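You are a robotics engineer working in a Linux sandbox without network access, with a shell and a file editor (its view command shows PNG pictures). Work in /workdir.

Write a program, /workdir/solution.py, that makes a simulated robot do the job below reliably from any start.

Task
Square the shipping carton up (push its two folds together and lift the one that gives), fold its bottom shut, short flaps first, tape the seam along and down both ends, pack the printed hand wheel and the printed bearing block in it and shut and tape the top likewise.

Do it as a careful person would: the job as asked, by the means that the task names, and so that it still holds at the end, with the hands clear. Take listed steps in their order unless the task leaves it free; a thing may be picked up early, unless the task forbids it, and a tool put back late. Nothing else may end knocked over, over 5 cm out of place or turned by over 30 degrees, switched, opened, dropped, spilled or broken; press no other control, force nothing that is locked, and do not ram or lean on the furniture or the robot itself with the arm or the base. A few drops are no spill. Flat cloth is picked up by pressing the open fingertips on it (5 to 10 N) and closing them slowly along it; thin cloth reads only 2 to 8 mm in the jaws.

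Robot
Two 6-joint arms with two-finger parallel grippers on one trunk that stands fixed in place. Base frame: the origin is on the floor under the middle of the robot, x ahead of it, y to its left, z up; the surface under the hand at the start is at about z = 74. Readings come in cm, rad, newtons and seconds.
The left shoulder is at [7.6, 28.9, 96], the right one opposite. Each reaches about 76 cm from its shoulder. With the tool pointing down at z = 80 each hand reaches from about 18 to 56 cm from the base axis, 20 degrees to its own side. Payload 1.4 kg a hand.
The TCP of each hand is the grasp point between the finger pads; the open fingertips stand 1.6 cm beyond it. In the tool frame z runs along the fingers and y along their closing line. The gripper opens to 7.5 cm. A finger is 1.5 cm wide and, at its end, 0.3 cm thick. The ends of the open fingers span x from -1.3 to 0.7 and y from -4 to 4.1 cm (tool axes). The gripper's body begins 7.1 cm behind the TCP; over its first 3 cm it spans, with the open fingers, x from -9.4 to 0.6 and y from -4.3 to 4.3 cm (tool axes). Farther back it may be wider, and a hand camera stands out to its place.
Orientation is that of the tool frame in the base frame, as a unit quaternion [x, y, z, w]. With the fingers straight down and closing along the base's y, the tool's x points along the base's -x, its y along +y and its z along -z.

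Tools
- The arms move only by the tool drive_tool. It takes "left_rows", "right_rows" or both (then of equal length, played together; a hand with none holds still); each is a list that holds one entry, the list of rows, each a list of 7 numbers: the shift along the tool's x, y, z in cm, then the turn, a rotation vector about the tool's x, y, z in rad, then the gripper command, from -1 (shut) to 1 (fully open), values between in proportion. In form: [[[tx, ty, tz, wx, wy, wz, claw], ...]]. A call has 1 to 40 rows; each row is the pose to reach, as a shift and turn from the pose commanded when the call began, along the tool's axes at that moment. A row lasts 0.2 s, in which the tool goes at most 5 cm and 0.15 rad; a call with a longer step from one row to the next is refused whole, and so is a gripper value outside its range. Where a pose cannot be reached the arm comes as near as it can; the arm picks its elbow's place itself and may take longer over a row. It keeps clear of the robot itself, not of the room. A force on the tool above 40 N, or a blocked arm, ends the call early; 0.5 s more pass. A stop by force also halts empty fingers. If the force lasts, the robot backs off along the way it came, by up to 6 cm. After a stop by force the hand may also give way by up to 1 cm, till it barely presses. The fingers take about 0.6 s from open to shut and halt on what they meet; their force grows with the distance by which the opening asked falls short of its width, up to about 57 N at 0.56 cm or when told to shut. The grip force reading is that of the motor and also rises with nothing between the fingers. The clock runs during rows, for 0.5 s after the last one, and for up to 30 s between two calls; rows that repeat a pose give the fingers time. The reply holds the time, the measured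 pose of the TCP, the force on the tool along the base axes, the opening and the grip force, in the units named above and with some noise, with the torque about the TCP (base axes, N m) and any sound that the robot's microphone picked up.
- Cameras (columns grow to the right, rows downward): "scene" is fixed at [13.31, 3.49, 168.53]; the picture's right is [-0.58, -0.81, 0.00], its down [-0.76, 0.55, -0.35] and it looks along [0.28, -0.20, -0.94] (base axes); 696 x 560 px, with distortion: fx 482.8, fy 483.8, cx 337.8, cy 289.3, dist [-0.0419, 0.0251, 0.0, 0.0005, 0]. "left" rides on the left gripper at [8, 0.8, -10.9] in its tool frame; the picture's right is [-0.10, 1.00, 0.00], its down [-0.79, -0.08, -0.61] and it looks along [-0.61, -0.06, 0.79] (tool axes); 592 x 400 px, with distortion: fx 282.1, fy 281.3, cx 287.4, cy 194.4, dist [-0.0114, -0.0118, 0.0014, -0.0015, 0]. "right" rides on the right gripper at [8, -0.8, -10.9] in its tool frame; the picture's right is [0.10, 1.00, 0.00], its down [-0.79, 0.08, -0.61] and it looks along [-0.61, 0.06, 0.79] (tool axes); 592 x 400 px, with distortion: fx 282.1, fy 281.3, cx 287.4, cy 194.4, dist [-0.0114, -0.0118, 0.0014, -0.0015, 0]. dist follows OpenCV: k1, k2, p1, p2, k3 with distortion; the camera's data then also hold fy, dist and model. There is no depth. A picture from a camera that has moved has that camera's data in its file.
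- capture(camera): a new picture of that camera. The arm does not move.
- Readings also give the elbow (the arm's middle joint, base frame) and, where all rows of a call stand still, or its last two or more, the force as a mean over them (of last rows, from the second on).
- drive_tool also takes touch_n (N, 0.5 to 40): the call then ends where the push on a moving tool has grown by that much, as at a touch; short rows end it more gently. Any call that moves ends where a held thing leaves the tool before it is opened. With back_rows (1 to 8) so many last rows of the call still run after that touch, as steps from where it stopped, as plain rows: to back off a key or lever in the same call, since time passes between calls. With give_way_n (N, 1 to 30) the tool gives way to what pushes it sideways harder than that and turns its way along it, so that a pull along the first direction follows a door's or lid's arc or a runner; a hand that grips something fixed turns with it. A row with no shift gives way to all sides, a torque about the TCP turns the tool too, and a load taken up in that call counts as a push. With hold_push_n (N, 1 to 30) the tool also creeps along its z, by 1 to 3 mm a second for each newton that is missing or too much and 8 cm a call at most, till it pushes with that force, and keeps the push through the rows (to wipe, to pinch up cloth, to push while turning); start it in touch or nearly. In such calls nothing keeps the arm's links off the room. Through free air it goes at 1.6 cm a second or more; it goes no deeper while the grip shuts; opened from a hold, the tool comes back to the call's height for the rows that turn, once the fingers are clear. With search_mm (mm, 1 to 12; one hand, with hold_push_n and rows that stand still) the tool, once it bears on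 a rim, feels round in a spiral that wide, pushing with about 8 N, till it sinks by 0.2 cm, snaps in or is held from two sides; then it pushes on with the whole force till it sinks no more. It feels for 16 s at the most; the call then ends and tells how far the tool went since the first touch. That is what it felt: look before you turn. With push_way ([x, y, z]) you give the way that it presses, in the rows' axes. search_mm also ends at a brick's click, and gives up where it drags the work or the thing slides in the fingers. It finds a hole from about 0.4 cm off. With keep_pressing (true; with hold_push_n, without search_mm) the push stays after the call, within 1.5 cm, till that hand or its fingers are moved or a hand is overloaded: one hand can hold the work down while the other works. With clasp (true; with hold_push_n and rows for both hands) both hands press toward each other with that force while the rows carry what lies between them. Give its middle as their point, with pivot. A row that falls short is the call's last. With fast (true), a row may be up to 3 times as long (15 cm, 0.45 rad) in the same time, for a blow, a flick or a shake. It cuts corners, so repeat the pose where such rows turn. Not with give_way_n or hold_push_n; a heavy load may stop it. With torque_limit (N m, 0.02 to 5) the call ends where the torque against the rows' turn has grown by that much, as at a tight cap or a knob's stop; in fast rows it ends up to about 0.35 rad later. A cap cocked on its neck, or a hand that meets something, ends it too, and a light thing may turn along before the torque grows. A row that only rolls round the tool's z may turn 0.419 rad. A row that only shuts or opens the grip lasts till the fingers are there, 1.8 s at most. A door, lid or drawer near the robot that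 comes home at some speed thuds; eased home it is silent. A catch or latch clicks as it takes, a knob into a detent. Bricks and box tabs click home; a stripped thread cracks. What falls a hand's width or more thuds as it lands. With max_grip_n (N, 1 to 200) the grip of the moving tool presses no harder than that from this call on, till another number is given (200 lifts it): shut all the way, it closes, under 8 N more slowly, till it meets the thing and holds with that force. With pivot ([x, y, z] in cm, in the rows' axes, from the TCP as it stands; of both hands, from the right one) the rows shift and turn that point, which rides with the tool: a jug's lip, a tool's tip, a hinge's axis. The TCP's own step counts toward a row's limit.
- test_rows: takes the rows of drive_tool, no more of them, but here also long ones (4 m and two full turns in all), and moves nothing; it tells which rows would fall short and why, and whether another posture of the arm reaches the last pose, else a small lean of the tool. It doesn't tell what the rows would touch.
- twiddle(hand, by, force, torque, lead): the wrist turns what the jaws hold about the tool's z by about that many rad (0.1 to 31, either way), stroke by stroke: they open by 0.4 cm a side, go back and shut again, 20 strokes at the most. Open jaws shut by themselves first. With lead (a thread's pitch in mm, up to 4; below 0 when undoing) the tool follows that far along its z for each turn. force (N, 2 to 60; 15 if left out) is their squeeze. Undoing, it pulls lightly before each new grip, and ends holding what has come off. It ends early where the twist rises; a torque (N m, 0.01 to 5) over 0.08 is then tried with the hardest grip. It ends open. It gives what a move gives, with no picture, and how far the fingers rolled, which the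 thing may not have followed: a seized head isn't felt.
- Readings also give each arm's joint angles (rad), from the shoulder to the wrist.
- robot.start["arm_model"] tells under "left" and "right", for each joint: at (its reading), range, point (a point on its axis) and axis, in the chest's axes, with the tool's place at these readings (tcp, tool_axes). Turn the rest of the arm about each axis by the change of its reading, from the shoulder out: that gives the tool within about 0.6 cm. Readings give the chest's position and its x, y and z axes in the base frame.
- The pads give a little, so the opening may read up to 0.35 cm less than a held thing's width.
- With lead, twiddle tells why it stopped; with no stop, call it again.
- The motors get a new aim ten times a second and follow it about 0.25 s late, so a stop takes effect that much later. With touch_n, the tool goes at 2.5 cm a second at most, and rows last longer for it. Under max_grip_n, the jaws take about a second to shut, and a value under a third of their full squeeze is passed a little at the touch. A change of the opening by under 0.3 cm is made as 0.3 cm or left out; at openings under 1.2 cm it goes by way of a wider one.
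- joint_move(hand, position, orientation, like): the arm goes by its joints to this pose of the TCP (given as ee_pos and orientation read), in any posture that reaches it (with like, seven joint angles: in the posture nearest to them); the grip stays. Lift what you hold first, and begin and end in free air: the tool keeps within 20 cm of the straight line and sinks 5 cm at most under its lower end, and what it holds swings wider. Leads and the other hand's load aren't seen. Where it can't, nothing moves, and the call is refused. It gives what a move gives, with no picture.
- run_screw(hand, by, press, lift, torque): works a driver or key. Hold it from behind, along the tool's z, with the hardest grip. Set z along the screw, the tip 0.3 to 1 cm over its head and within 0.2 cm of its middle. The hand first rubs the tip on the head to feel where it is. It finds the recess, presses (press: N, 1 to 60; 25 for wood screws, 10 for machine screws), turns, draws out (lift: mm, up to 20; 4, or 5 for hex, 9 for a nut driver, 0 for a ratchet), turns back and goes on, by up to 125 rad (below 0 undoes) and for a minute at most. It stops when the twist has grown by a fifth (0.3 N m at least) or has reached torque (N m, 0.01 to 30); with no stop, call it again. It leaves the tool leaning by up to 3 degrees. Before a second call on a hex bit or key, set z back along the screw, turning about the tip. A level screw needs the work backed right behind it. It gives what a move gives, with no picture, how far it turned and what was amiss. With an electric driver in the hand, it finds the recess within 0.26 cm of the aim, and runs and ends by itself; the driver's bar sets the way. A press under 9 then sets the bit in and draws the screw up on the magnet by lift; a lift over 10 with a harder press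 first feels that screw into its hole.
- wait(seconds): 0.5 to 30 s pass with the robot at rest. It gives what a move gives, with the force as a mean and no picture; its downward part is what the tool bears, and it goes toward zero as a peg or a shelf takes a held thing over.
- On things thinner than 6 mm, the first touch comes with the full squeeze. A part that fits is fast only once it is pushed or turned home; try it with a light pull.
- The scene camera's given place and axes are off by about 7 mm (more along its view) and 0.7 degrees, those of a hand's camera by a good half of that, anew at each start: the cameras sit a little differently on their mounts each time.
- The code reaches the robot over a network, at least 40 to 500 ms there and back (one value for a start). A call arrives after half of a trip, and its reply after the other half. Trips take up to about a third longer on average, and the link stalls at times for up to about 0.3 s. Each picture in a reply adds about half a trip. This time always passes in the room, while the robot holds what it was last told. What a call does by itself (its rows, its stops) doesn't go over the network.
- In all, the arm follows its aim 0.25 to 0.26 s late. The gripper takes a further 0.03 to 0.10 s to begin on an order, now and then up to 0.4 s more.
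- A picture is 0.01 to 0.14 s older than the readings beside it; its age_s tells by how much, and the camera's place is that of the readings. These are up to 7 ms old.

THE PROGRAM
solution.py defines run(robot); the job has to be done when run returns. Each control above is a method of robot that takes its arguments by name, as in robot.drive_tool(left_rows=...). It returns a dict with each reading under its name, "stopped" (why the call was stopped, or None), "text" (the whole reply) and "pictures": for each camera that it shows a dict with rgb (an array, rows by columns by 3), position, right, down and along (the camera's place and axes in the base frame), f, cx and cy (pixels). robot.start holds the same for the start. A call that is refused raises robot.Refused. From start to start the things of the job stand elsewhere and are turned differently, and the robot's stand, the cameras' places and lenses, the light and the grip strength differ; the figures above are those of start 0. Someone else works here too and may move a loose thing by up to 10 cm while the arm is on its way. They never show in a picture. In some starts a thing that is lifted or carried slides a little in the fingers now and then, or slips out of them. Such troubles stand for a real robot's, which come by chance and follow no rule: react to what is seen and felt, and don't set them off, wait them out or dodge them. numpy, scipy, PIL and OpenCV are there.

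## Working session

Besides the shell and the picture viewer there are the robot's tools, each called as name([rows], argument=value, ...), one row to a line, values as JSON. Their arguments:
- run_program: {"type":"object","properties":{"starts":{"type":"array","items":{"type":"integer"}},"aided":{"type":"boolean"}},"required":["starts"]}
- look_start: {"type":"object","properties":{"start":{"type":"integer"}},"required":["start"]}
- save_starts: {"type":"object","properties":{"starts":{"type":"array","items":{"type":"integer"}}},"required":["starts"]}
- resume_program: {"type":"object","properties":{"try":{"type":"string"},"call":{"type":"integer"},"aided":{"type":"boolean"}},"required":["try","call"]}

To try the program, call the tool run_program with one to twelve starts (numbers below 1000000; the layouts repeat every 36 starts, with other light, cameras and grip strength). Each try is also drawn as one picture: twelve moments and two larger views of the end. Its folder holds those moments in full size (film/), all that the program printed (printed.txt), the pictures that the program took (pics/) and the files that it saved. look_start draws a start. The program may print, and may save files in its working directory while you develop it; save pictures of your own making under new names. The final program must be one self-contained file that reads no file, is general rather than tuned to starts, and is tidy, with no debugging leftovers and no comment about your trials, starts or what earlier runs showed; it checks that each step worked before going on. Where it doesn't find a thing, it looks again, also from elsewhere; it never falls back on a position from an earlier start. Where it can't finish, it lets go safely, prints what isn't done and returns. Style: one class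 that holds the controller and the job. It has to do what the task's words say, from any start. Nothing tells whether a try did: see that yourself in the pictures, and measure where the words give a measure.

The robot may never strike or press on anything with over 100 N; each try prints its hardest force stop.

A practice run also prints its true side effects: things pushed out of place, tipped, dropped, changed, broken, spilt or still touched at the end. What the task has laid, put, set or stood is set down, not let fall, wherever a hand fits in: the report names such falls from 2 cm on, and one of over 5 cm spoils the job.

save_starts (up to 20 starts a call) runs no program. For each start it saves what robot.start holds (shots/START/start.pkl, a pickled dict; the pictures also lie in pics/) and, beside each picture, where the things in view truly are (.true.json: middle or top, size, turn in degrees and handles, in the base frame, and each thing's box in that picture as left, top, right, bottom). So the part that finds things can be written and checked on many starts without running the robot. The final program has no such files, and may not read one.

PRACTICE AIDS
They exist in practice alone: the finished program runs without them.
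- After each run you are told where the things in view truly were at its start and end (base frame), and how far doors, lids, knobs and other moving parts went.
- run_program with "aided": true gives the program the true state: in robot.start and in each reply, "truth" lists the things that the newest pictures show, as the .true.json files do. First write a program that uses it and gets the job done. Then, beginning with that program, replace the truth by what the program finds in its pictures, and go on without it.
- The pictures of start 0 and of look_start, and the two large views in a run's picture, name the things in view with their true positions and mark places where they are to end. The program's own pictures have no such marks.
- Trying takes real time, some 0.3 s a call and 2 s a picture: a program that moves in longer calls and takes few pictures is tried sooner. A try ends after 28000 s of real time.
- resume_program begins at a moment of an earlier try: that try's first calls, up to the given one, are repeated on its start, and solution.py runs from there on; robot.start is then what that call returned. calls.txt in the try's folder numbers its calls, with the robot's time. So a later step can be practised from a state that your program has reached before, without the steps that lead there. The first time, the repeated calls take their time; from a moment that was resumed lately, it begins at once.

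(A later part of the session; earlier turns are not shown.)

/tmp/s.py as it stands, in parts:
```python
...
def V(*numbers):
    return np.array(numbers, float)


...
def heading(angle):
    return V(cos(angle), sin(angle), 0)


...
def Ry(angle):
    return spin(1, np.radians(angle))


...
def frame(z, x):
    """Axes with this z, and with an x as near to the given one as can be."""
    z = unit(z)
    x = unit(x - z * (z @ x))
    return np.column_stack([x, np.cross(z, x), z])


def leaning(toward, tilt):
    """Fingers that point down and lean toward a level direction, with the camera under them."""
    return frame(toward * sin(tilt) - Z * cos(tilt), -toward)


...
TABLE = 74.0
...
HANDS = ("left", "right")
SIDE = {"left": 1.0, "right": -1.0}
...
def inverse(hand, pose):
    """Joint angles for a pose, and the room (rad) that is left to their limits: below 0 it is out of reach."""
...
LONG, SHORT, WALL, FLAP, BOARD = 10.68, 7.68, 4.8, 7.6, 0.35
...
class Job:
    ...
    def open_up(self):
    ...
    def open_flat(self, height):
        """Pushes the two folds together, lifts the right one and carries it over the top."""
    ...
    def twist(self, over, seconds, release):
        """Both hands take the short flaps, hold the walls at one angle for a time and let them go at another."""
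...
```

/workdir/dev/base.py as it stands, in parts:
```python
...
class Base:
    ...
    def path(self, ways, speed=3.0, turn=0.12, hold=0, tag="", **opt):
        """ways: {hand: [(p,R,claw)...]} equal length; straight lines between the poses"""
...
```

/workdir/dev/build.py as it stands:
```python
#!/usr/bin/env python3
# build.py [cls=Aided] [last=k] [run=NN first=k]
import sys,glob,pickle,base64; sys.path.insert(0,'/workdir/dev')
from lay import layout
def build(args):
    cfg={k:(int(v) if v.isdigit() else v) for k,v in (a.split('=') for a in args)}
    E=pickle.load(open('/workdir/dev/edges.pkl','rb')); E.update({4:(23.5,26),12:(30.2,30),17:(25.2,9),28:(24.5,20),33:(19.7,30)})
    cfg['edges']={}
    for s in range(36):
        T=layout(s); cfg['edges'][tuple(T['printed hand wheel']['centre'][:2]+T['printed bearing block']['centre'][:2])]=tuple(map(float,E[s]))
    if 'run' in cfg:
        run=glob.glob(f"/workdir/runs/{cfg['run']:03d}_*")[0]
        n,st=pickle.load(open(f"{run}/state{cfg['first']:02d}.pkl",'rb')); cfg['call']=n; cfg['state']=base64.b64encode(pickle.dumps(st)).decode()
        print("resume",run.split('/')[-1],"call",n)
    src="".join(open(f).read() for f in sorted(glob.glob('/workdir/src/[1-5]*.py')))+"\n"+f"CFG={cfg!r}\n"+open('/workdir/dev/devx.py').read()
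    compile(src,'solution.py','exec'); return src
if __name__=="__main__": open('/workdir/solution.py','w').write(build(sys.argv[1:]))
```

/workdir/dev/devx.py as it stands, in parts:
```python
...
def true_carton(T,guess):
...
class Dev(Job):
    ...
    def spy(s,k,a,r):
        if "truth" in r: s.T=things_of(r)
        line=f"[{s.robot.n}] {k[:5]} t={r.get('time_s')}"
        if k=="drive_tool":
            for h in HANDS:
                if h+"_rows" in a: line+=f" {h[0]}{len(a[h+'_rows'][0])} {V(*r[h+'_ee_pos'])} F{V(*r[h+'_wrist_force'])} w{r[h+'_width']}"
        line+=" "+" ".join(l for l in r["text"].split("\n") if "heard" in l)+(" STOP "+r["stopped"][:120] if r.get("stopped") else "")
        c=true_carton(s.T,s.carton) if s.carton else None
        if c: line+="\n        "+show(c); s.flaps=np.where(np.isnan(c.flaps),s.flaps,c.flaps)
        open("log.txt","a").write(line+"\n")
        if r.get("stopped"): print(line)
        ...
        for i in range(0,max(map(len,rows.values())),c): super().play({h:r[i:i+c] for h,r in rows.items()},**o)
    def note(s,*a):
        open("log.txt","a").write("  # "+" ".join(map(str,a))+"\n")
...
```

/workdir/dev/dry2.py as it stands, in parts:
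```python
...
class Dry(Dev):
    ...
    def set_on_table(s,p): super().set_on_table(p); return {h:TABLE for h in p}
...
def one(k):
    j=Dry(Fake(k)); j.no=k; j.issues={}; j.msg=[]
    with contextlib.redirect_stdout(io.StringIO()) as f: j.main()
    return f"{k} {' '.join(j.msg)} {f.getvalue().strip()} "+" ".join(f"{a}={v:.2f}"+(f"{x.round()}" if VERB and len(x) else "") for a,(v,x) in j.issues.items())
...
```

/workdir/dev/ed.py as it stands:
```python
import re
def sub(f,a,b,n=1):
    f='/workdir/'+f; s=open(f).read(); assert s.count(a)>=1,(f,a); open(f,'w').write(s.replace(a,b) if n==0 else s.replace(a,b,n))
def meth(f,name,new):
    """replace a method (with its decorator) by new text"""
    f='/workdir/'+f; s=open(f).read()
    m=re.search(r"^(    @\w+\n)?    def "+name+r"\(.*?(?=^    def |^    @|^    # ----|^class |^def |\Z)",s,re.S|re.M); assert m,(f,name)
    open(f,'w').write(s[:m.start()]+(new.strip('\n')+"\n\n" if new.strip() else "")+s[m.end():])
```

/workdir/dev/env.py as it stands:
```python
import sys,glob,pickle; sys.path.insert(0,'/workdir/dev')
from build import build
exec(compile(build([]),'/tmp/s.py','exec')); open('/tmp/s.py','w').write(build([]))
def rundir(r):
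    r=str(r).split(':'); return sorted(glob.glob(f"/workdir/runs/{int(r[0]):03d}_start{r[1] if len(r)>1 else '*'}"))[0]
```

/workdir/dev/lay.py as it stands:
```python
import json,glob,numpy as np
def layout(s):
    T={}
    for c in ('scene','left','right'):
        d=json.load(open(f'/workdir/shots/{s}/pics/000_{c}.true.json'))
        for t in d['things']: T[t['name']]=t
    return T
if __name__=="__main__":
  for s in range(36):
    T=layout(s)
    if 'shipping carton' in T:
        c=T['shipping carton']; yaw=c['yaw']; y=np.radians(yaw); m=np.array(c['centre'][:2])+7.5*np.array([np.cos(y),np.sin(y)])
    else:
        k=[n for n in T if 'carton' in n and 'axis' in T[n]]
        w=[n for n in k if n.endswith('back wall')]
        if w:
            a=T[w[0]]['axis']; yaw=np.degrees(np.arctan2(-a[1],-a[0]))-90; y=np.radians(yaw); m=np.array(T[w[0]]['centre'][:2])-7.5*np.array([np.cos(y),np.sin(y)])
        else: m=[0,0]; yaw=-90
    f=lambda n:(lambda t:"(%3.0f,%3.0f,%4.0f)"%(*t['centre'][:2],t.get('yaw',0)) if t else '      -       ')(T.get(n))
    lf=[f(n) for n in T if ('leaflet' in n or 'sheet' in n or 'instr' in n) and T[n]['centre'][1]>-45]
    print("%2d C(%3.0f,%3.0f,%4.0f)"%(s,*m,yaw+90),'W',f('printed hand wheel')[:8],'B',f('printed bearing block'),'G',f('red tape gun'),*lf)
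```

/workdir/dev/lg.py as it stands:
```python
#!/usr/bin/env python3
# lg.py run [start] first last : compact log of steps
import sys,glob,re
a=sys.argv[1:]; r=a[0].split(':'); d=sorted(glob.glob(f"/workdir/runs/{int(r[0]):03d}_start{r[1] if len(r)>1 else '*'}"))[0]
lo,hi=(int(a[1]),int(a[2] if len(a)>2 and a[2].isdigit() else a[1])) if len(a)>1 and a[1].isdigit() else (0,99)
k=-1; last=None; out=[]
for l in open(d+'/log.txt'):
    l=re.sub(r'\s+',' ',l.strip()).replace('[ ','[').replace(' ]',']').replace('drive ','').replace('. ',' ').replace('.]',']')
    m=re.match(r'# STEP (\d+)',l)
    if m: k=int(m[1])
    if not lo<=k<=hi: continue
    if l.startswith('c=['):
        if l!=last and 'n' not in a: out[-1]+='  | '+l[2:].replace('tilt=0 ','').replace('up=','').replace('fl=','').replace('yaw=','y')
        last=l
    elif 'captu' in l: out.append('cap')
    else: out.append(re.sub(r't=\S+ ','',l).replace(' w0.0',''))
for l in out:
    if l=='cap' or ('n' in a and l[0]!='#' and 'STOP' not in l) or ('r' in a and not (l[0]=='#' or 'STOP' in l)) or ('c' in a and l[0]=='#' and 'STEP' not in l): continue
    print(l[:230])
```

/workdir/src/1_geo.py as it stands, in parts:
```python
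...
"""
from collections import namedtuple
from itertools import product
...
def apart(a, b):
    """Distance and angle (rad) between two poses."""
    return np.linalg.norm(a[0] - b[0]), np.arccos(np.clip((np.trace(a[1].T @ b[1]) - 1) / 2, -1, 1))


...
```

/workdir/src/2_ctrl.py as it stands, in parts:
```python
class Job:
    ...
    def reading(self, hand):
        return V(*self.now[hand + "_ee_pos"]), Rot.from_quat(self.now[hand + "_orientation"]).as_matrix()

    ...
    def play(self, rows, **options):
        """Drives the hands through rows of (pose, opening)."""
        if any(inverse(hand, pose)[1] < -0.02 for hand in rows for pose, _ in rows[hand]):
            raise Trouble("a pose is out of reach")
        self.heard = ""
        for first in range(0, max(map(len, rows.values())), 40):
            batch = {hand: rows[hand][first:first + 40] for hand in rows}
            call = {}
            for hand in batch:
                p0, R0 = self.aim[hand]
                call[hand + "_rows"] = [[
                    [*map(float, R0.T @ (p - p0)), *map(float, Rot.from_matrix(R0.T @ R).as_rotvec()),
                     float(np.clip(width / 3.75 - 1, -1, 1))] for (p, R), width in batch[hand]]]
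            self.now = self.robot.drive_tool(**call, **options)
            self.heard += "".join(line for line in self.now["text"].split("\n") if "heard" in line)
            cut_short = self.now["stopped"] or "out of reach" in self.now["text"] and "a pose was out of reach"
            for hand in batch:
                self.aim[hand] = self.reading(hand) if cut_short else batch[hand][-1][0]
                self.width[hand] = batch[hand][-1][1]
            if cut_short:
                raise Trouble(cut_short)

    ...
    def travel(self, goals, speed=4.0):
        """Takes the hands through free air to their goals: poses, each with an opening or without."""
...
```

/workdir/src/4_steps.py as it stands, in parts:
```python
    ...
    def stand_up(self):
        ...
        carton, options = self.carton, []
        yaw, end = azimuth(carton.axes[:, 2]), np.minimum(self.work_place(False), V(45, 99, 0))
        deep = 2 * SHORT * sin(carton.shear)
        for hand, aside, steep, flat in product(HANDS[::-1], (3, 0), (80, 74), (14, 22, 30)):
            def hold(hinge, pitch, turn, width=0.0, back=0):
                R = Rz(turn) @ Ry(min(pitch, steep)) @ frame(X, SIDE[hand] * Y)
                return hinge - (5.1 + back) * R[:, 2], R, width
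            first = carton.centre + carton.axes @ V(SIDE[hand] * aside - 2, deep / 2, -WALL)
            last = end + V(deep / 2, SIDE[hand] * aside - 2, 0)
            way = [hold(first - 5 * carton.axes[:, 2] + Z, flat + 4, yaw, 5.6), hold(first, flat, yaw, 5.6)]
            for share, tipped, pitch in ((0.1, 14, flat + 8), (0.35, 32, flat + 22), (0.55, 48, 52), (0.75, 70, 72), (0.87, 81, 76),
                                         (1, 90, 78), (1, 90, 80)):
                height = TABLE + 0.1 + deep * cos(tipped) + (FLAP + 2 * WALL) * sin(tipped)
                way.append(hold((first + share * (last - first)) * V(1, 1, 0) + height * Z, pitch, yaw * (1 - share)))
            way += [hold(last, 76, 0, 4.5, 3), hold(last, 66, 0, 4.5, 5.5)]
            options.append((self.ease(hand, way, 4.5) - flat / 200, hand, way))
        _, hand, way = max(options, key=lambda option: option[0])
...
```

```bash
cd /workdir; python3 - <<'E'
import sys; sys.path.insert(0,'dev')
from ed import *
sub('dev/devx.py','''        c=true_carton(s.T,s.carton) if s.carton else None
        if c: line''','''        if "reach" in r["text"]: line+="\\n  # TEXT "+" ".join(l for l in r["text"].split("\\n") if "reach" in l)[:400]; print(line)
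        c=true_carton(s.T,s.carton) if s.carton else None
        if c: line''')
E
python3 dev/build.py run=51 first=4 last=5
```

```text
resume 051_start27 call 27
```

resume_program(try="051_start27", call=27, aided=true)

```text
start 27: the program ran to its end; ended at 105 s after 8 calls; force stops 0; side effects: post carton back bottom is still touched; picture: runs/052_start27/film.png
truly, at the start (base frame, cm): shipping carton middle [43.2, -5.5, 74.2], turned -90.0 degrees; printed hand wheel middle [33.0, 9.2, 75.5], turned 38.0 degrees; shipping carton inside top [39.0, -5.5, 81.8], turned -90.0 degrees; printed bearing block middle [57.3, 16.7, 75.7], turned 49.0 degrees; shipping carton back bottom flap middle [34.6, -20.5, 75.1], turned to 0.0 degrees (shut 90.0, open 0.0); shipping carton front bottom flap middle [34.6, -5.5, 74.2], turned to 0.0 degrees (shut 90.0, open 0.0); shipping carton left bottom flap middle [35.0, -2.5, 74.8], turned to 0.0 degrees (shut 90.0, open 0.0); shipping carton back wall middle [43.2, -20.5, 75.1], turned to 178.0 degrees (shut 90.0, open 0.0); shipping carton left wall middle [43.2, -2.5, 74.8], turned to 2.0 degrees (shut 90.0, open 0.0); shipping carton back top flap middle [51.8, -20.5, 75.1], turned to 0.0 degrees (shut 90.0, open 0.0); shipping carton front top flap middle [51.8, -5.5, 74.2], turned to 0.0 degrees (shut 90.0, open 0.0); shipping carton left top flap middle [51.4, -2.5, 74.8], turned to 0.0 degrees (shut 90.0, open 0.0); red tape gun middle [46.6, -44.1, 76.9], turned 10.0 degrees
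truly, at the end (base frame, cm): shipping carton middle [36.1, -4.6, 86.3], turned -92.0 degrees; printed hand wheel middle [33.2, 12.2, 75.5], turned 5.0 degrees; shipping carton inside top [43.3, -4.8, 91.2], turned -92.0 degrees; printed bearing block middle [57.3, 16.7, 75.7], turned 49.0 degrees; shipping carton back bottom flap middle [47.2, -14.0, 96.0], turned to 0.8 degrees (shut 90.0, open 0.0); shipping carton right bottom flap middle [40.8, -20.0, 95.1], turned to -1.0 degrees (shut 90.0, open 0.0); shipping carton back wall middle [48.0, -14.0, 87.4], turned to 127.0 degrees (shut 90.0, open 0.0); shipping carton right wall middle [41.5, -19.9, 86.9], turned to 53.0 degrees (shut 90.0, open 0.0); shipping carton front bottom flap middle [35.3, -4.5, 94.9], turned to -0.0 degrees (shut 90.0, open 0.0); shipping carton left bottom flap middle [41.8, 1.4, 95.1], turned to 0.0 degrees (shut 90.0, open 0.0); shipping carton back top flap middle [48.8, -14.0, 78.8], turned to 0.0 degrees (shut 90.0, open 0.0); shipping carton right top flap middle [42.3, -20.0, 78.7], turned to -0.0 degrees (shut 90.0, open 0.0); shipping carton left wall middle [42.6, 1.3, 86.9], turned to 53.0 degrees (shut 90.0, open 0.0); shipping carton front top flap middle [36.9, -4.6, 77.8], turned to 1.8 degrees (shut 90.0, open 0.0); shipping carton left top flap middle [43.3, 1.4, 78.7], turned to -1.4 degrees (shut 90.0, open 0.0); carton leaflet middle [76.6, -15.0, 87.3], turned -90.0 degrees
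truly, parts that move: shipping carton back bottom flap turns from 90 (shut) to 0 (open) degrees: 0 at the start, -8.8 to 10.3 on the way, 0.8 at the end; shipping carton front bottom flap turns from 90 (shut) to 0 (open) degrees: 0 at the start, 0 to 0 on the way, -0 at the end; shipping carton left bottom flap turns from 90 (shut) to 0 (open) degrees: 0 at the start, 0 to 0 on the way, 0 at the end; shipping carton back wall turns from 90 (shut) to 0 (open) degrees: 178 at the start, 70.1 to 178 on the way, 127 at the end; shipping carton left wall turns from 90 (shut) to 0 (open) degrees: 2 at the start, 2 to 109.9 on the way, 53 at the end; shipping carton back top flap turns from 90 (shut) to 0 (open) degrees: 0 at the start, 0 to 0 on the way, 0 at the end; shipping carton front top flap turns from 90 (shut) to 0 (open) degrees: 0 at the start, 0 to 7.5 on the way, 1.8 at the end; shipping carton left top flap turns from 90 (shut) to 0 (open) degrees: 0 at the start, -2.2 to 0 on the way, -1.4 at the end
[34] drive t=104.7 r5 [ 45.4 -14.7  97.1] F[-2.5 -1.4 -1.2] w4.54 
  # TEXT right hand out of reach, approached as far as the arm can: row 1 (row 1: the arm can't take that pose from this posture; short by 0.0 cm and 0.07 rad)
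FAIL 4 stand up call 34: Trouble('a pose was out of reach') @ stand_up:726 > grip:310 > play:1155 > play:291
```

```bash
cd /workdir; cat > /tmp/t.py <<'E'
exec(open('/workdir/dev/env.py').read())
for pitch in (70,74,76,78,80):
    R=Ry(pitch)@frame(X,-Y); hinge=V(45.5,-15,0)+Z*(TABLE+.1+17.2)-5.1*R[:,2]
    q,r=inverse("right",(V(45.2,-15,96.3),R)); print(pitch,q,np.degrees(q),r)
import pickle
st=pickle.load(open('shots/27/start.pkl','rb'))
for j in st['arm_model']['right']['joints'] if isinstance(st['arm_model']['right'],dict) and 'joints' in st['arm_model']['right'] else [st['arm_model']['right']]: print(j)
E
python3 /tmp/t.py; python3 dev/lg.py 52
```

```text
70 [ 0.5  0.4  1.5  1.   1.7 -1.1] [ 30.1  20.7  86.9  54.9  99.9 -61.5] 0.5783758541564805
74 [ 0.5  0.4  1.4  1.1  1.7 -1.1] [ 29.3  23.8  81.5  60.6  97.7 -61.7] 0.47754893571450174
76 [ 0.5  0.4  1.4  1.1  1.7 -1.1] [ 28.9  25.5  78.6  63.6  96.7 -61.8] 0.42669010136754437
78 [ 0.5  0.5  1.3  1.2  1.7 -1.1] [ 28.5  27.2  75.7  66.5  95.7 -62. ] 0.3753640173298689
80 [ 0.5  0.5  1.3  1.2  1.7 -1.1] [ 28.1  29.1  72.6  69.5  94.7 -62.2] 0.32342115368509905
{'at': [0.50405, 0.21572, 0.0, 1.4762, 1.44566, 1.56626, 0.50196], 'range': [[-2.58309, 3.01942], [-1.53589, 2.05949], [0.0, 0.0], [0.03491, 3.05433], [-1.53589, 1.53589], [0.03491, 3.10669], [-2.05949, 2.05949]], 'point': [[6.0, -30.0, -4.09], [7.75, -29.03, 0.0], [7.75, -29.03, 0.0], [12.7, -26.3, 25.79], [34.63, -14.21, 28.78], [38.12, -12.29, 21.4], [34.66, -14.17, 17.85]], 'axis': [[0.0, 0.0, 1.0], [-0.4829, 0.8757, 0.0], [0.0, 0.0, 0.0], [-0.4829, 0.8757, 0.0], [-0.4829, 0.8757, 0.0], [-0.8757, -0.4829, -0.0039], [0.0012, 0.0059, -1.0]], 'slides': [False, False, False, False, False, False, False], 'tcp': [30.28, -14.11, 4.75], 'tool_axes': [[-1.0, -0.0021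, -0.0012], [-0.0021, 1.0, 0.0059], [0.0012, 0.0059, -1.0]]}
# STEP 4 stand up
[28] l14 [30.1 47.9 97] F[-0.3 -0.3 -1.5]  | [43.2 -9.3 80.8] +b y-3 sh=59 0 0 0 0|0 -0 0 0
[29] r22 [28.1 -13.5 89.9] F[-0.5 -1.1 0.7] w5.57
# SEEN c=[43.2 -9.3 80.8] up=+b yaw=-3 tilsh=59 fl=0 0 0 0|0 -0 0 0 WANT c=[43.2 -9.3 80.8] up=+b yaw=-3 tilsh=59 fl=0 0|0 0
[31] r4 [33 -13.7 88.6] F[-1.3 -0.5 0.5] w5.57
[32] r5 [33.1 -13.7 88.7] F[-1.3 -0.9 0.7] w0.31  | [43.1 -8.9 80.8] +b y-4 tilt=4 sh=52 0 -0 0 -9|0 3 -0 0
[33] r24 [45 -14.7 96.8] F[0.1 -1.8 5.7] w0.28  | [41.1 -9.3 86.9] -t y88 tilt=6 sh=53 0 -0 -4 10|-2 8 -0 0
[34] r5 [45.4 -14.7 97.1] F[-2.5 -1.4 -1.2] w4.54
# TEXT right hand out of reach, approached as far as the arm can: row 1 (row 1: the arm can't take that pose from this posture; short by 0.0 cm and 0.07 rad)  | [42.1 -9.3 86.9] -t y88 tilt=5 sh=53 0 -0 -1 1|-1 2 -0 0
cap  | [42 -9.3 86.9] -t y88 tilt=5 sh=53 0 -0 -1 1|-1 2 -0 0
```

```bash
cd /workdir; cat src/1_geo.py > solution.py; cat >> solution.py <<'E'
np.set_printoptions(precision=2,suppress=True,linewidth=200)
def run(robot):
    r=robot.start
    R=Rot.from_quat(r["right_orientation"]).as_matrix(); p=V(*r["right_ee_pos"])
    print(p,R,np.degrees(r["right_joint angles"]),np.degrees(inverse("right",(p,R))[0]))
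    for rv in ([0,0,0],[.1,0,0],[-.1,0,0],[0,.1,0],[0,-.1,0],[0,0,.1],[0,0,-.1]):
        t=robot.test_rows(right_rows=[[[0,0,0,*rv,-1]]]); print(rv,t["text"][:400].replace("\n"," | "))
    for sh in ([3,0,0],[-3,0,0],[0,3,0],[0,-3,0],[0,0,3],[0,0,-3]):
        t=robot.test_rows(right_rows=[[[*sh,0,0,0,-1]]]); print(sh,t["text"][:400].replace("\n"," | "))
E
```

```text
(no output)
```

resume_program(try="052_start27", call=33)

```text
start 27: the program ran to its end; ended at 104 s after 13 calls; force stops 0; side effects: post carton back bottom is still touched; picture: runs/053_start27/film.png
truly, at the start (base frame, cm): shipping carton middle [43.2, -5.5, 74.2], turned -90.0 degrees; printed hand wheel middle [33.0, 9.2, 75.5], turned 38.0 degrees; shipping carton inside top [39.0, -5.5, 81.8], turned -90.0 degrees; printed bearing block middle [57.3, 16.7, 75.7], turned 49.0 degrees; shipping carton back bottom flap middle [34.6, -20.5, 75.1], turned to 0.0 degrees (shut 90.0, open 0.0); shipping carton front bottom flap middle [34.6, -5.5, 74.2], turned to 0.0 degrees (shut 90.0, open 0.0); shipping carton left bottom flap middle [35.0, -2.5, 74.8], turned to 0.0 degrees (shut 90.0, open 0.0); shipping carton back wall middle [43.2, -20.5, 75.1], turned to 178.0 degrees (shut 90.0, open 0.0); shipping carton left wall middle [43.2, -2.5, 74.8], turned to 2.0 degrees (shut 90.0, open 0.0); shipping carton back top flap middle [51.8, -20.5, 75.1], turned to 0.0 degrees (shut 90.0, open 0.0); shipping carton front top flap middle [51.8, -5.5, 74.2], turned to 0.0 degrees (shut 90.0, open 0.0); shipping carton left top flap middle [51.4, -2.5, 74.8], turned to 0.0 degrees (shut 90.0, open 0.0); red tape gun middle [46.6, -44.1, 76.9], turned 10.0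 degrees
truly, at the end (base frame, cm): shipping carton middle [35.1, -4.5, 86.2], turned -92.0 degrees; printed hand wheel middle [33.2, 12.2, 75.5], turned 5.0 degrees; shipping carton inside top [42.3, -4.8, 91.2], turned -92.0 degrees; printed bearing block middle [57.3, 16.7, 75.7], turned 49.0 degrees; shipping carton back bottom flap middle [45.4, -13.9, 96.0], turned to 10.3 degrees (shut 90.0, open 0.0); shipping carton right bottom flap middle [39.5, -20.1, 95.0], turned to -3.8 degrees (shut 90.0, open 0.0); shipping carton back wall middle [47.0, -14.0, 87.5], turned to 127.1 degrees (shut 90.0, open 0.0); shipping carton right wall middle [40.6, -19.9, 86.8], turned to 52.9 degrees (shut 90.0, open 0.0); shipping carton front bottom flap middle [34.2, -4.5, 94.8], turned to -0.0 degrees (shut 90.0, open 0.0); shipping carton left bottom flap middle [40.7, 1.4, 95.1], turned to 0.0 degrees (shut 90.0, open 0.0); shipping carton back top flap middle [47.9, -14.0, 78.9], turned to 0.0 degrees (shut 90.0, open 0.0); shipping carton right top flap middle [41.4, -19.9, 78.6], turned to -0.0 degrees (shut 90.0, open 0.0); shipping carton left wall middle [41.6, 1.4, 86.9], turned to 52.9 degrees (shut 90.0, open 0.0); shipping carton front top flap middle [36.5, -4.6, 77.7], turned to 7.5 degrees (shut 90.0, open 0.0); shipping carton left top flap middle [42.5, 1.5, 78.7], turned to -2.2 degrees (shut 90.0, open 0.0); carton leaflet middle [76.6, -15.0, 87.3], turned -90.0 degrees
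truly, parts that move: shipping carton back bottom flap turns from 90 (shut) to 0 (open) degrees: 0 at the start, -8.8 to 10.3 on the way, 10.3 at the end; shipping carton front bottom flap turns from 90 (shut) to 0 (open) degrees: 0 at the start, 0 to 0 on the way, -0 at the end; shipping carton left bottom flap turns from 90 (shut) to 0 (open) degrees: 0 at the start, 0 to 0 on the way, 0 at the end; shipping carton back wall turns from 90 (shut) to 0 (open) degrees: 178 at the start, 121.4 to 178 on the way, 127.1 at the end; shipping carton left wall turns from 90 (shut) to 0 (open) degrees: 2 at the start, 2 to 58.6 on the way, 52.9 at the end; shipping carton back top flap turns from 90 (shut) to 0 (open) degrees: 0 at the start, 0 to 0 on the way, 0 at the end; shipping carton front top flap turns from 90 (shut) to 0 (open) degrees: 0 at the start, 0 to 7.5 on the way, 7.5 at the end; shipping carton left top flap turns from 90 (shut) to 0 (open) degrees: 0 at the start, -2.2 to 0 on the way, -2.2 at the end
[ 45.03 -14.74  96.86] [[-0.02 -0.95  0.33]
 [-1.    0.02  0.01]
 [-0.02 -0.32 -0.95]] [ 30.08  21.43   0.    84.28  57.58  98.89 -59.99] [ 30.06  21.31  84.39  57.48  98.92 -60.03]
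[0, 0, 0] every row is in reach
[0.1, 0, 0] every row is in reach
[-0.1, 0, 0] every row is in reach
[0, 0.1, 0] every row is in reach
[0, -0.1, 0] every row is in reach
[0, 0, 0.1] every row is in reach
[0, 0, -0.1] every row is in reach
[3, 0, 0] every row is in reach
[-3, 0, 0] every row is in reach
[0, 3, 0] every row is in reach
[0, -3, 0] every row is in reach
[0, 0, 3] every row is in reach
[0, 0, -3] every row is in reach
```

```bash
cd /workdir; python3 - <<'E'
import sys; sys.path.insert(0,'dev')
from ed import *
sub('src/2_ctrl.py','''            cut_short = self.now["stopped"] or "out of reach" in self.now["text"] and "a pose was out of reach"
''','''            missed = [float(cm) + 10 * float(rad) for cm, rad in re.findall(r"short by (\\S+) cm and (\\S+) rad", self.now["text"])]
            cut_short = self.now["stopped"] or max(missed, default=0) > 2.5 and "a pose was out of reach"
''')
sub('src/1_geo.py','from collections import','import re\nfrom collections import')
sub('dev/devx.py','''    def note(s,*a):''','''    def travel(s,goals,*a,**k):
        super().travel(goals,*a,**k)
        for h in goals:
            d,r=apart(s.aim[h],s.reading(h))
            if (d>1.6 or r>.09) and s.load[h] is None: s.note("DRIFT",h,round(d,1),round(r,2)); print("DRIFT",s.tag,h,round(d,1),round(r,2))
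    def note(s,*a):''')
E
python3 dev/build.py run=51 first=4 last=8
```

```text
resume 051_start27 call 27
```

resume_program(try="051_start27", call=27, aided=true)

```text
start 27: the program ran to its end; ended at 105 s after 8 calls; force stops 0; side effects: post carton back bottom is still touched; picture: runs/054_start27/film.png
truly, at the start (base frame, cm): shipping carton middle [43.2, -5.5, 74.2], turned -90.0 degrees; printed hand wheel middle [33.0, 9.2, 75.5], turned 38.0 degrees; shipping carton inside top [39.0, -5.5, 81.8], turned -90.0 degrees; printed bearing block middle [57.3, 16.7, 75.7], turned 49.0 degrees; shipping carton back bottom flap middle [34.6, -20.5, 75.1], turned to 0.0 degrees (shut 90.0, open 0.0); shipping carton front bottom flap middle [34.6, -5.5, 74.2], turned to 0.0 degrees (shut 90.0, open 0.0); shipping carton left bottom flap middle [35.0, -2.5, 74.8], turned to 0.0 degrees (shut 90.0, open 0.0); shipping carton back wall middle [43.2, -20.5, 75.1], turned to 178.0 degrees (shut 90.0, open 0.0); shipping carton left wall middle [43.2, -2.5, 74.8], turned to 2.0 degrees (shut 90.0, open 0.0); shipping carton back top flap middle [51.8, -20.5, 75.1], turned to 0.0 degrees (shut 90.0, open 0.0); shipping carton front top flap middle [51.8, -5.5, 74.2], turned to 0.0 degrees (shut 90.0, open 0.0); shipping carton left top flap middle [51.4, -2.5, 74.8], turned to 0.0 degrees (shut 90.0, open 0.0); red tape gun middle [46.6, -44.1, 76.9], turned 10.0 degrees
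truly, at the end (base frame, cm): shipping carton middle [35.9, -5.0, 86.3], turned -92.0 degrees; printed hand wheel middle [33.2, 12.2, 75.5], turned 5.0 degrees; shipping carton inside top [43.2, -5.3, 91.2], turned -92.0 degrees; printed bearing block middle [57.3, 16.7, 75.7], turned 49.0 degrees; shipping carton back bottom flap middle [47.4, -14.0, 96.1], turned to 0.7 degrees (shut 90.0, open 0.0); shipping carton right bottom flap middle [40.7, -20.2, 95.1], turned to -1.1 degrees (shut 90.0, open 0.0); shipping carton back wall middle [48.2, -14.1, 87.5], turned to 124.9 degrees (shut 90.0, open 0.0); shipping carton right wall middle [41.6, -20.2, 86.9], turned to 55.1 degrees (shut 90.0, open 0.0); shipping carton front bottom flap middle [35.1, -5.0, 94.9], turned to -0.0 degrees (shut 90.0, open 0.0); shipping carton left bottom flap middle [41.8, 1.1, 95.1], turned to 0.0 degrees (shut 90.0, open 0.0); shipping carton back top flap middle [49.0, -14.1, 78.9], turned to 0.0 degrees (shut 90.0, open 0.0); shipping carton right top flap middle [42.3, -20.2, 78.7], turned to -0.0 degrees (shut 90.0, open 0.0); shipping carton left wall middle [42.6, 1.1, 86.9], turned to 55.1 degrees (shut 90.0, open 0.0); shipping carton front top flap middle [36.8, -5.0, 77.8], turned to 1.7 degrees (shut 90.0, open 0.0); shipping carton left top flap middle [43.4, 1.2, 78.7], turned to -1.4 degrees (shut 90.0, open 0.0); carton leaflet middle [76.6, -15.0, 87.3], turned -90.0 degrees
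truly, parts that move: shipping carton back bottom flap turns from 90 (shut) to 0 (open) degrees: 0 at the start, -8.4 to 10.1 on the way, 0.7 at the end; shipping carton front bottom flap turns from 90 (shut) to 0 (open) degrees: 0 at the start, 0 to 0 on the way, -0 at the end; shipping carton left bottom flap turns from 90 (shut) to 0 (open) degrees: 0 at the start, 0 to 0 on the way, 0 at the end; shipping carton back wall turns from 90 (shut) to 0 (open) degrees: 178 at the start, 121.4 to 178 on the way, 124.9 at the end; shipping carton left wall turns from 90 (shut) to 0 (open) degrees: 2 at the start, 2 to 58.6 on the way, 55.1 at the end; shipping carton back top flap turns from 90 (shut) to 0 (open) degrees: 0 at the start, 0 to 0 on the way, 0 at the end; shipping carton front top flap turns from 90 (shut) to 0 (open) degrees: 0 at the start, 0 to 8.3 on the way, 1.7 at the end; shipping carton left top flap turns from 90 (shut) to 0 (open) degrees: 0 at the start, -2.3 to 0 on the way, -1.4 at the end
[34] drive t=104.7 r5 [ 45.5 -14.8  97.2] F[1.5 0.6 1.1] w4.54 
  # TEXT right hand out of reach, approached as far as the arm can: row 1 (row 1: the arm can't take that pose from this posture; short by 0.0 cm and 0.07 rad)
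FAIL 4 stand up call 34: Trouble('a pose is out of reach') @ stand_up:729 > follow:306 > play:1157 > play:275
```

```bash
cd /workdir; python3 - <<'E'
import sys; sys.path.insert(0,'dev')
from ed import *
sub('src/4_steps.py','last = end + V(deep / 2, SIDE[hand] * aside - 2, 0)','last = end + V(deep / 2, SIDE[hand] * aside - 2, TABLE + FLAP + 2 * WALL)')
E
python3 dev/build.py run=51 first=4 last=8
```

```text
resume 051_start27 call 27
```

resume_program(try="051_start27", call=27, aided=true)

```text
start 27: the program ran to its end; ended at 122 s after 15 calls; force stops 0; side effects: post carton left bottom is still touched; post carton right bottom is still touched; picture: runs/055_start27/film.png
truly, at the start (base frame, cm): shipping carton middle [43.2, -5.5, 74.2], turned -90.0 degrees; printed hand wheel middle [33.0, 9.2, 75.5], turned 38.0 degrees; shipping carton inside top [39.0, -5.5, 81.8], turned -90.0 degrees; printed bearing block middle [57.3, 16.7, 75.7], turned 49.0 degrees; shipping carton back bottom flap middle [34.6, -20.5, 75.1], turned to 0.0 degrees (shut 90.0, open 0.0); shipping carton front bottom flap middle [34.6, -5.5, 74.2], turned to 0.0 degrees (shut 90.0, open 0.0); shipping carton left bottom flap middle [35.0, -2.5, 74.8], turned to 0.0 degrees (shut 90.0, open 0.0); shipping carton back wall middle [43.2, -20.5, 75.1], turned to 178.0 degrees (shut 90.0, open 0.0); shipping carton left wall middle [43.2, -2.5, 74.8], turned to 2.0 degrees (shut 90.0, open 0.0); shipping carton back top flap middle [51.8, -20.5, 75.1], turned to 0.0 degrees (shut 90.0, open 0.0); shipping carton front top flap middle [51.8, -5.5, 74.2], turned to 0.0 degrees (shut 90.0, open 0.0); shipping carton left top flap middle [51.4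, -2.5, 74.8], turned to 0.0 degrees (shut 90.0, open 0.0); red tape gun middle [46.6, -44.1, 76.9], turned 10.0 degrees
truly, at the end (base frame, cm): shipping carton middle [35.9, -3.2, 86.4], turned -97.0 degrees; printed hand wheel middle [33.2, 12.2, 75.5], turned 5.0 degrees; shipping carton inside top [43.5, -4.2, 90.6], turned -97.0 degrees; printed bearing block middle [57.3, 16.7, 75.7], turned 49.0 degrees; shipping carton right bottom flap middle [39.8, -19.3, 94.6], turned to 1.2 degrees (shut 90.0, open 0.0); shipping carton left bottom flap middle [42.3, 1.5, 94.7], turned to 5.0 degrees (shut 90.0, open 0.0); shipping carton front bottom flap middle [35.8, -3.2, 95.0], turned to -1.3 degrees (shut 90.0, open 0.0); shipping carton back bottom flap middle [46.4, -14.3, 95.0], turned to 1.3 degrees (shut 90.0, open 0.0); shipping carton right wall middle [39.8, -19.3, 86.4], turned to 49.7 degrees (shut 90.0, open 0.0); shipping carton left wall middle [42.6, 1.8, 86.4], turned to 49.7 degrees (shut 90.0, open 0.0); shipping carton back wall middle [46.5, -14.3, 86.4], turned to 130.3 degrees (shut 90.0, open 0.0); shipping carton right top flap middle [39.8, -19.3, 78.2], turned to 0.2 degrees (shut 90.0, open 0.0); shipping carton left top flap middle [42.7, 1.9, 78.2], turned to -1.4 degrees (shut 90.0, open 0.0); shipping carton back top flap middle [46.5, -14.3, 77.8], turned to 0.2 degrees (shut 90.0, open 0.0); shipping carton front top flap middle [36.0, -3.2, 77.8], turned to 1.2 degrees (shut 90.0, open 0.0); red tape gun middle [46.7, -44.4, 76.9], turned 9.0 degrees
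truly, parts that move: shipping carton back bottom flap turns from 90 (shut) to 0 (open) degrees: 0 at the start, -12.3 to 6.9 on the way, 1.3 at the end; shipping carton front bottom flap turns from 90 (shut) to 0 (open) degrees: 0 at the start, -1.3 to 0 on the way, -1.3 at the end; shipping carton left bottom flap turns from 90 (shut) to 0 (open) degrees: 0 at the start, 0 to 5 on the way, 5 at the end; shipping carton back wall turns from 90 (shut) to 0 (open) degrees: 178 at the start, 121.4 to 178 on the way, 130.3 at the end; shipping carton left wall turns from 90 (shut) to 0 (open) degrees: 2 at the start, 2 to 58.6 on the way, 49.7 at the end; shipping carton back top flap turns from 90 (shut) to 0 (open) degrees: 0 at the start, 0 to 0.2 on the way, 0.2 at the end; shipping carton front top flap turns from 90 (shut) to 0 (open) degrees: 0 at the start, 0 to 6.2 on the way, 1.2 at the end; shipping carton left top flap turns from 90 (shut) to 0 (open) degrees: 0 at the start, -2.1 to 0 on the way, -1.4 at the end
FAIL 5 square call 41: Trouble('a pose is out of reach') @ square:790 > twist:819 > follow:306 > play:1157 > play:275
```

```bash
cd /workdir; python3 dev/lg.py 55; cat dev/dry2.py | head -90
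```

```text
# STEP 4 stand up
[28] l14 [30.1 47.9 97.1] F[-1.9 -1.2 -1.7]  | [43.2 -9.3 80.8] +b y-3 sh=59 0 0 0 0|0 -0 0 0
[29] r26 [28.5 -13.6 90.5] F[-1 1.6 0.3] w5.57
# SEEN c=[43.2 -9.3 80.8] up=+b yaw=-3 tilsh=59 fl=0 0 0 0|0 -0 0 0 WANT c=[43.2 -9.3 80.8] up=+b yaw=-3 tilsh=59 fl=0 0|0 0
[31] r4 [33.3 -13.8 89.3] F[-0.6 -0.6 0.3] w5.57
[32] r5 [33.4 -13.8 89.7] F[0.2 -1.4 -0.5] w0.28  | [43.1 -8.4 81.1] +b y-4 tilt=8 sh=48 0 0 0 -12|-0 4 0 0
[33] r23 [45.3 -15 96.7] F[-2 -1.7 1.9] w0.28  | [41.1 -8.8 86.6] -t y88 tilt=3 sh=47 0 0 -2 7|-2 6 0 0
[34] r5 [44.8 -15.1 96.5] F[-1.7 -1.7 -0.4] w4.45  | [40.5 -8.6 86.4] -t y84 sh=51 0 0 -1 1|-1 1 0 0
[35] r4 [41.2 -15 100.9] F[4.5 2.7 2.7] w4.45  | [41.3 -8.6 86.4] -t y83 sh=52 0 0 -1 1|-1 1 0 0
[36] r23 [46.6 -41 98] F[3.7 -0.3 1.8] w4.45  | [41.2 -8.6 86.4] -t y83 sh=52 - - -1 1|- - 0 0
cap  | [41.3 -8.6 86.4] -t y83 sh=52 0 0 -1 1|- - 0 0
# SEEN c=[41.3 -8.6 86.4] up=-t yaw=83 tilsh=52 fl=0 0 -1 1|- - 0 0 WANT c=[39 -10 86.6] up=-t yaw=90 tilsh=59 fl=0 0|0 0
# STEP 5 square
[38] l17 [40.6 3.8 101.9] F[-3 1.8 -2] w6.05 r17 [38 -17.2 101.7] F[-0.8 -0.8 -0.3] w5.96  | [41.3 -8.6 86.4] -t y83 sh=52 0 0 -1 1|-1 1 0 0
# SEEN c=[41.3 -8.6 86.4] up=-t yaw=83 tilsh=52 fl=0 0 -1 1|-1 1 0 0 WANT c=[41.3 -8.6 86.6] up=-t yaw=83 tilsh=52 fl=0 0|0 0
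[40] l5 [41.8 2.6 97.5] F[0.6 0.8 0.3] w6.05 r5 [39.2 -18.5 97.2] F[0.2 0.6 0.8] w5.96
[41] l5 [41.8 2.4 97.3] F[1.7 -1.4 1.1] w0.28 r5 [39.3 -18.3 97.2] F[2.3 1.3 1.6] w0.28  | [41.2 -8.8 86.4] -t y83 sh=50 5 -1 1 1|-1 1 0 0
import sys,os,pickle,io,contextlib; sys.path.insert(0,'/workdir/dev')
from build import build; from lay import layout
src=build([]); os.makedirs('/tmp/dry',exist_ok=True); os.chdir('/tmp/dry'); open('s.py','w').write(src); exec(compile(src,'/tmp/dry/s.py','exec'))
class Fake:
    Refused=Exception
    def __init__(s,k):
        st=pickle.load(open(f'/workdir/shots/{k}/start.pkl','rb')); s.p={h:(V(*st[h+'_ee_pos']),Rot.from_quat(st[h+'_orientation']).as_matrix()) for h in HANDS}; s.t=0
        s.start={**s.out(),'pictures':st['pictures']}
    def out(s):
        d=dict(time_s=round(s.t,1),stopped=None,text='',pictures=dict(left=None,right=None,scene=None))
        for h in HANDS: d.update({h+'_ee_pos':s.p[h][0],h+'_orientation':Rot.from_matrix(s.p[h][1]).as_quat(),h+'_width':2.2,h+'_wrist_force':[0,0,0]})
        return d
    def drive_tool(s,**k):
        for h in HANDS:
            if h+'_rows' in k:
                rows=np.array([[0]*7]+k[h+'_rows'][0]); assert np.linalg.norm(np.diff(rows[:,:3],axis=0),axis=1).max()<5
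                Q=Rot.from_rotvec(rows[:,3:6]); assert (Q[:-1].inv()*Q[1:]).magnitude().max()<.15
                r=rows[-1]; p,M=s.p[h]; s.p[h]=(p+M@r[:3],M@Q[-1].as_matrix()); n=len(rows)
        s.t+=.2*n+.3; return s.out()
    def capture(s,**k): return s.out()
    def wait(s,seconds): s.t+=seconds; return s.out()
class Dry(Dev):
    def spy(s,*a): pass
    def note(s,*a): pass
    def survey(s):
        T=layout(s.no); s.look(np.array([(x,y,TABLE) for x in (28,45,62) for y in range(-62,26,12)]))
        c=true_carton(T,None) if s.no!=7 else resting((39.5,-10),Rz(91)@LYING,2,(0,0,0,0))
        s.carton=resting(c.centre,Rz(azimuth(c.axes[:,2]))@LYING,2,(0,0,0,0)); s.T=T
        for n in NAMES: s.things[n]=s.true_thing(n) or Thing(c.centre*V(1,1,0)+V(4,-31,76.9),8)
        s.gun_home=s.things['gun']; s.T={}
        key=min(CFG["edges"],key=lambda k:np.linalg.norm(V(*k)-np.r_[s.things["wheel"].centre[:2],s.things["block"].centre[:2]]))
        s.edge,s.side=CFG["edges"][key]; lf=T.get("carton leaflet"); s.foot=lf["centre"][0]-10.5 if lf else max(s.edge+37,panels(s.carton)[...,0].max()+2)
        s.end=lf["centre"][1]+22 if lf else s.side-10
    def see_carton(s): s.look()
    def moved(s): return False
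    def see_close(s,h,n): return s.things[n]
    def feel(s,place,pitch,toward,force): s.roll(place,pitch,force*toward,(0,0,0)); return 0
    def roll(s,place,pitch,force=(0,0,0),*a,**k): s.follow({"right":[s.roller_command(place,pitch,force)]}); s.last=place; return True
    def roller(s): return s.last
    def tip(s,h): return super().tip(h)+(s.fake(h))
    def fake(s,h): return Y*(-SIDE[h]*.3*s.robot.n) if 0 else 0
    def set_on_table(s,p): super().set_on_table(p); return {h:TABLE for h in p}
    def store(s,n,k):
        a=s.things[n].centre; super().store(n,k); b=s.things[n].centre
        room=min(box_distance(b*V(1,1,0)+x[0]*Z,x) for x in k)-SIZE[n][0]/2
        s.msg.append(f"{n[0]}{a[:2].round()}>{b[:2].round()}r{room:.0f}")
    def play(s,rows,**o):
        for h in rows:
            q=[inverse(h,p) for p,_ in rows[h]]; m=min(r for _,r in q); i=np.argmin([r for _,r in q]); Q=np.array([x for x,_ in q])
            if m<-.5: print(s.tag,[(t.name,t.lineno) for t in traceback.extract_stack()[-5:-1]],np.degrees(Q[max(i-3,0):i+3]).round())
            if m<0:
                j=np.argmin(np.minimum(Q[i]-LOW,HIGH-Q[i])); s.bad(f"{h[0]}q{j+1 if min(Q[i,j]-LOW[j],HIGH[j]-Q[i,j])<=m+1e-9 else 'R'}",m,rows[h][i][0][0])
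                rows[h]=[(forward(h,np.clip(x,LOW,HIGH)) if r<0 else p,w) for (p,w),(x,r) in zip(rows[h],q)]
            oq=np.array([inverse(OTHER[h],p)[0] for p,_ in rows[OTHER[h]]]) if OTHER[h] in rows else None
            ld=s.load[h]; M,rad=arm_balls(h,Q,rows[h][-1][1],ld)
            d=(box_distance(M,TRUNK)-rad)[:,4:].min()
            if d<0: s.bad(h[0]+"trunk",d,'')
            d=(np.max([(V(s.foot,0,TABLE)-M)@unit(V(1,0,-.5)),M[...,2]-101,M[...,1]-s.end,s.end-44-M[...,1]],0)-rad).min()
            if d<0: s.bad(h[0]+"leaf",d,'')
            d=(M[...,2]-rad-TABLE)[:,:CAMERA_BALL+1].min()
            if d<0.2: s.bad(h[0]+"table",d,'')
            N,r2=arm_balls(OTHER[h],s.joints(OTHER[h]) if oq is None else oq,s.width[OTHER[h]],s.load[OTHER[h]])
            d=(np.linalg.norm(M[:,:,None]-N[...,None,:,:],axis=-1)-rad[:,None]-r2).min()
            if d<0: s.bad("arms",d,'')
        try: super().play(rows,**o)
        except AssertionError: s.aim.update({h:rows[h][-1][0] for h in rows}); s.robot.r.p.update(s.aim); s.now=s.robot.r.out(); s.bad("jump",0,'')
    def bad(s,what,v,x):
        k=f"{s.k}{s.tag[:6]}:{what}"
        if v<=s.issues.get(k,(9,))[0]: s.issues[k]=(v,x)
    def square(s):
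        left=s.carton.axes[:,0]; places={h:s.carton.centre+SIDE[h]*(LONG+SHORT+2)*left for h in HANDS}
        s.travel({h:(*touching(h,places[h]+4*Z,s.fold_grip(h)),0) for h in HANDS}); s.set_on_table(places)
        s.lean_over("right",(places["left"]-1.7*left)*V(1,1,0)+74.25*Z,15,130,12)
def one(k):
    j=Dry(Fake(k)); j.no=k; j.issues={}; j.msg=[]
    with contextlib.redirect_stdout(io.StringIO()) as f: j.main()
    return f"{k} {' '.join(j.msg)} {f.getvalue().strip()} "+" ".join(f"{a}={v:.2f}"+(f"{x.round()}" if VERB and len(x) else "") for a,(v,x) in j.issues.items())
VERB=len(sys.argv)>1 and len(sys.argv)<6
if __name__=="__main__":
    from multiprocessing import Pool
    with Pool(2) as p:
        for r in p.imap(one,[int(a) for a in sys.argv[1:]] or range(36)): print(r,flush=True)
```

```bash
cd /workdir; python3 - <<'E'
import sys,re; sys.path.insert(0,'dev')
from ed import *
s=open('dev/dry2.py').read()
a=s.index("    def square(s):"); b=s.index("def one(k)")
s=s[:a]+'''    def open_up(s): s.open_flat(.7)
    def square(s): s.twist(133,45,91)
    def tip(s,h): return super().tip(h)
'''+s[b:]
s=s.replace("    def set_on_table(s,p): super().set_on_table(p); return {h:TABLE for h in p}\n","    def set_on_table(s,p): super().set_on_table(p); return p\n")
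open('dev/dry2.py','w').write(s)
E
time python3 dev/dry2.py 27 0 22
```

```text
27 w[33.  9.]>[33. 13.]r2 DONE 22 calls 250 t 681.1 real 5 5square:lq4=-0.04[38. -0. 98.]
0 w[34.  3.]>[32.  7.]r2 b[46.  3.]>[46.  8.]r2 DONE 22 calls 257 t 679.2 real 5 5square:lq4=-0.04[38. -0. 98.]
22  DONE 22 calls 242 t 656.5 real 5 5square:lq4=-0.24[46. -0. 98.] 5square:jump=0.00 20tape:arms=-0.56
real	0m11.287s
user	0m16.458s
sys	0m0.269s
```

```bash
cd /workdir; cat > /tmp/t.py <<'E'
exec(open('/workdir/dev/env.py').read())
for px,py in ((39,-10),(43,-10),(47,-10),(47,-3),(39,-3)):
  for swing in (0,-20,-40):
    out=[]
    for hand in HANDS:
        best=[]
        for tilt,bend in product((0,10,20,30,40),(0,10,20)):
            m=[]
            for angle,turn,b in ((52,90,0),(90,90,0),(133,90+swing,bend)):
                wall=heading(turn+angle-180); n=np.cross(Z,wall)*SIDE[hand]
                B=Rot.from_rotvec(np.cross(Z,n)*np.radians(b)).as_matrix()
                for lift in ((0,4.5) if b==0 and angle<100 else (0.5,)):
                    place=V(px,py,91.4)+SIDE[hand]*LONG*heading(turn)+B@((5.8+lift)*Z-(1+lift/2.5)*wall)
                    m.append(inverse(hand,(place,B@leaning(wall,tilt)))[1])
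            best.append((round(min(m),2),tilt,bend))
        out.append(max(best)); out.append(max(b for b in best if b[2]==0))
    print(px,py,swing,out)
E
python3 /tmp/t.py | sed 's/np.float64//g'
```

```text
39 -10 0 [((0.39), 30, 20), ((-0.04), 20, 0), ((0.41), 40, 20), ((0.41), 40, 0)]
39 -10 -20 [((0.59), 40, 20), ((0.35), 40, 0), ((0.41), 40, 20), ((0.41), 40, 0)]
39 -10 -40 [((0.59), 40, 20), ((0.56), 40, 0), ((0.41), 40, 20), ((0.41), 40, 0)]
43 -10 0 [((0.44), 40, 20), ((-0.2), 40, 0), ((0.45), 40, 20), ((0.45), 40, 0)]
43 -10 -20 [((0.61), 40, 20), ((0.26), 40, 0), ((0.45), 40, 20), ((0.45), 40, 0)]
43 -10 -40 [((0.61), 40, 20), ((0.33), 40, 0), ((0.45), 40, 20), ((0.45), 40, 0)]
47 -10 0 [((0.53), 40, 20), ((-0.24), 30, 0), ((0.46), 40, 20), ((0.46), 40, 0)]
47 -10 -20 [((0.57), 40, 20), ((0.04), 40, 0), ((0.46), 40, 20), ((0.46), 40, 0)]
47 -10 -40 [((0.57), 40, 20), ((0.08), 40, 0), ((0.46), 40, 20), ((0.46), 40, 0)]
47 -3 0 [((0.68), 40, 20), ((0.14), 40, 0), ((0.27), 40, 20), ((0.27), 40, 0)]
47 -3 -20 [((0.73), 40, 20), ((0.47), 40, 0), ((0.27), 40, 20), ((0.27), 40, 0)]
47 -3 -40 [((0.73), 40, 20), ((0.48), 40, 0), ((0.27), 40, 20), ((0.27), 40, 0)]
39 -3 0 [((0.5), 40, 20), ((0.18), 40, 0), ((0.24), 40, 20), ((0.24), 40, 0)]
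39 -3 -20 [((0.7), 40, 20), ((0.56), 40, 0), ((0.24), 40, 20), ((0.24), 40, 0)]
39 -3 -40 [((0.7), 40, 20), ((0.7), 40, 0), ((0.24), 40, 20), ((0.24), 40, 0)]
```

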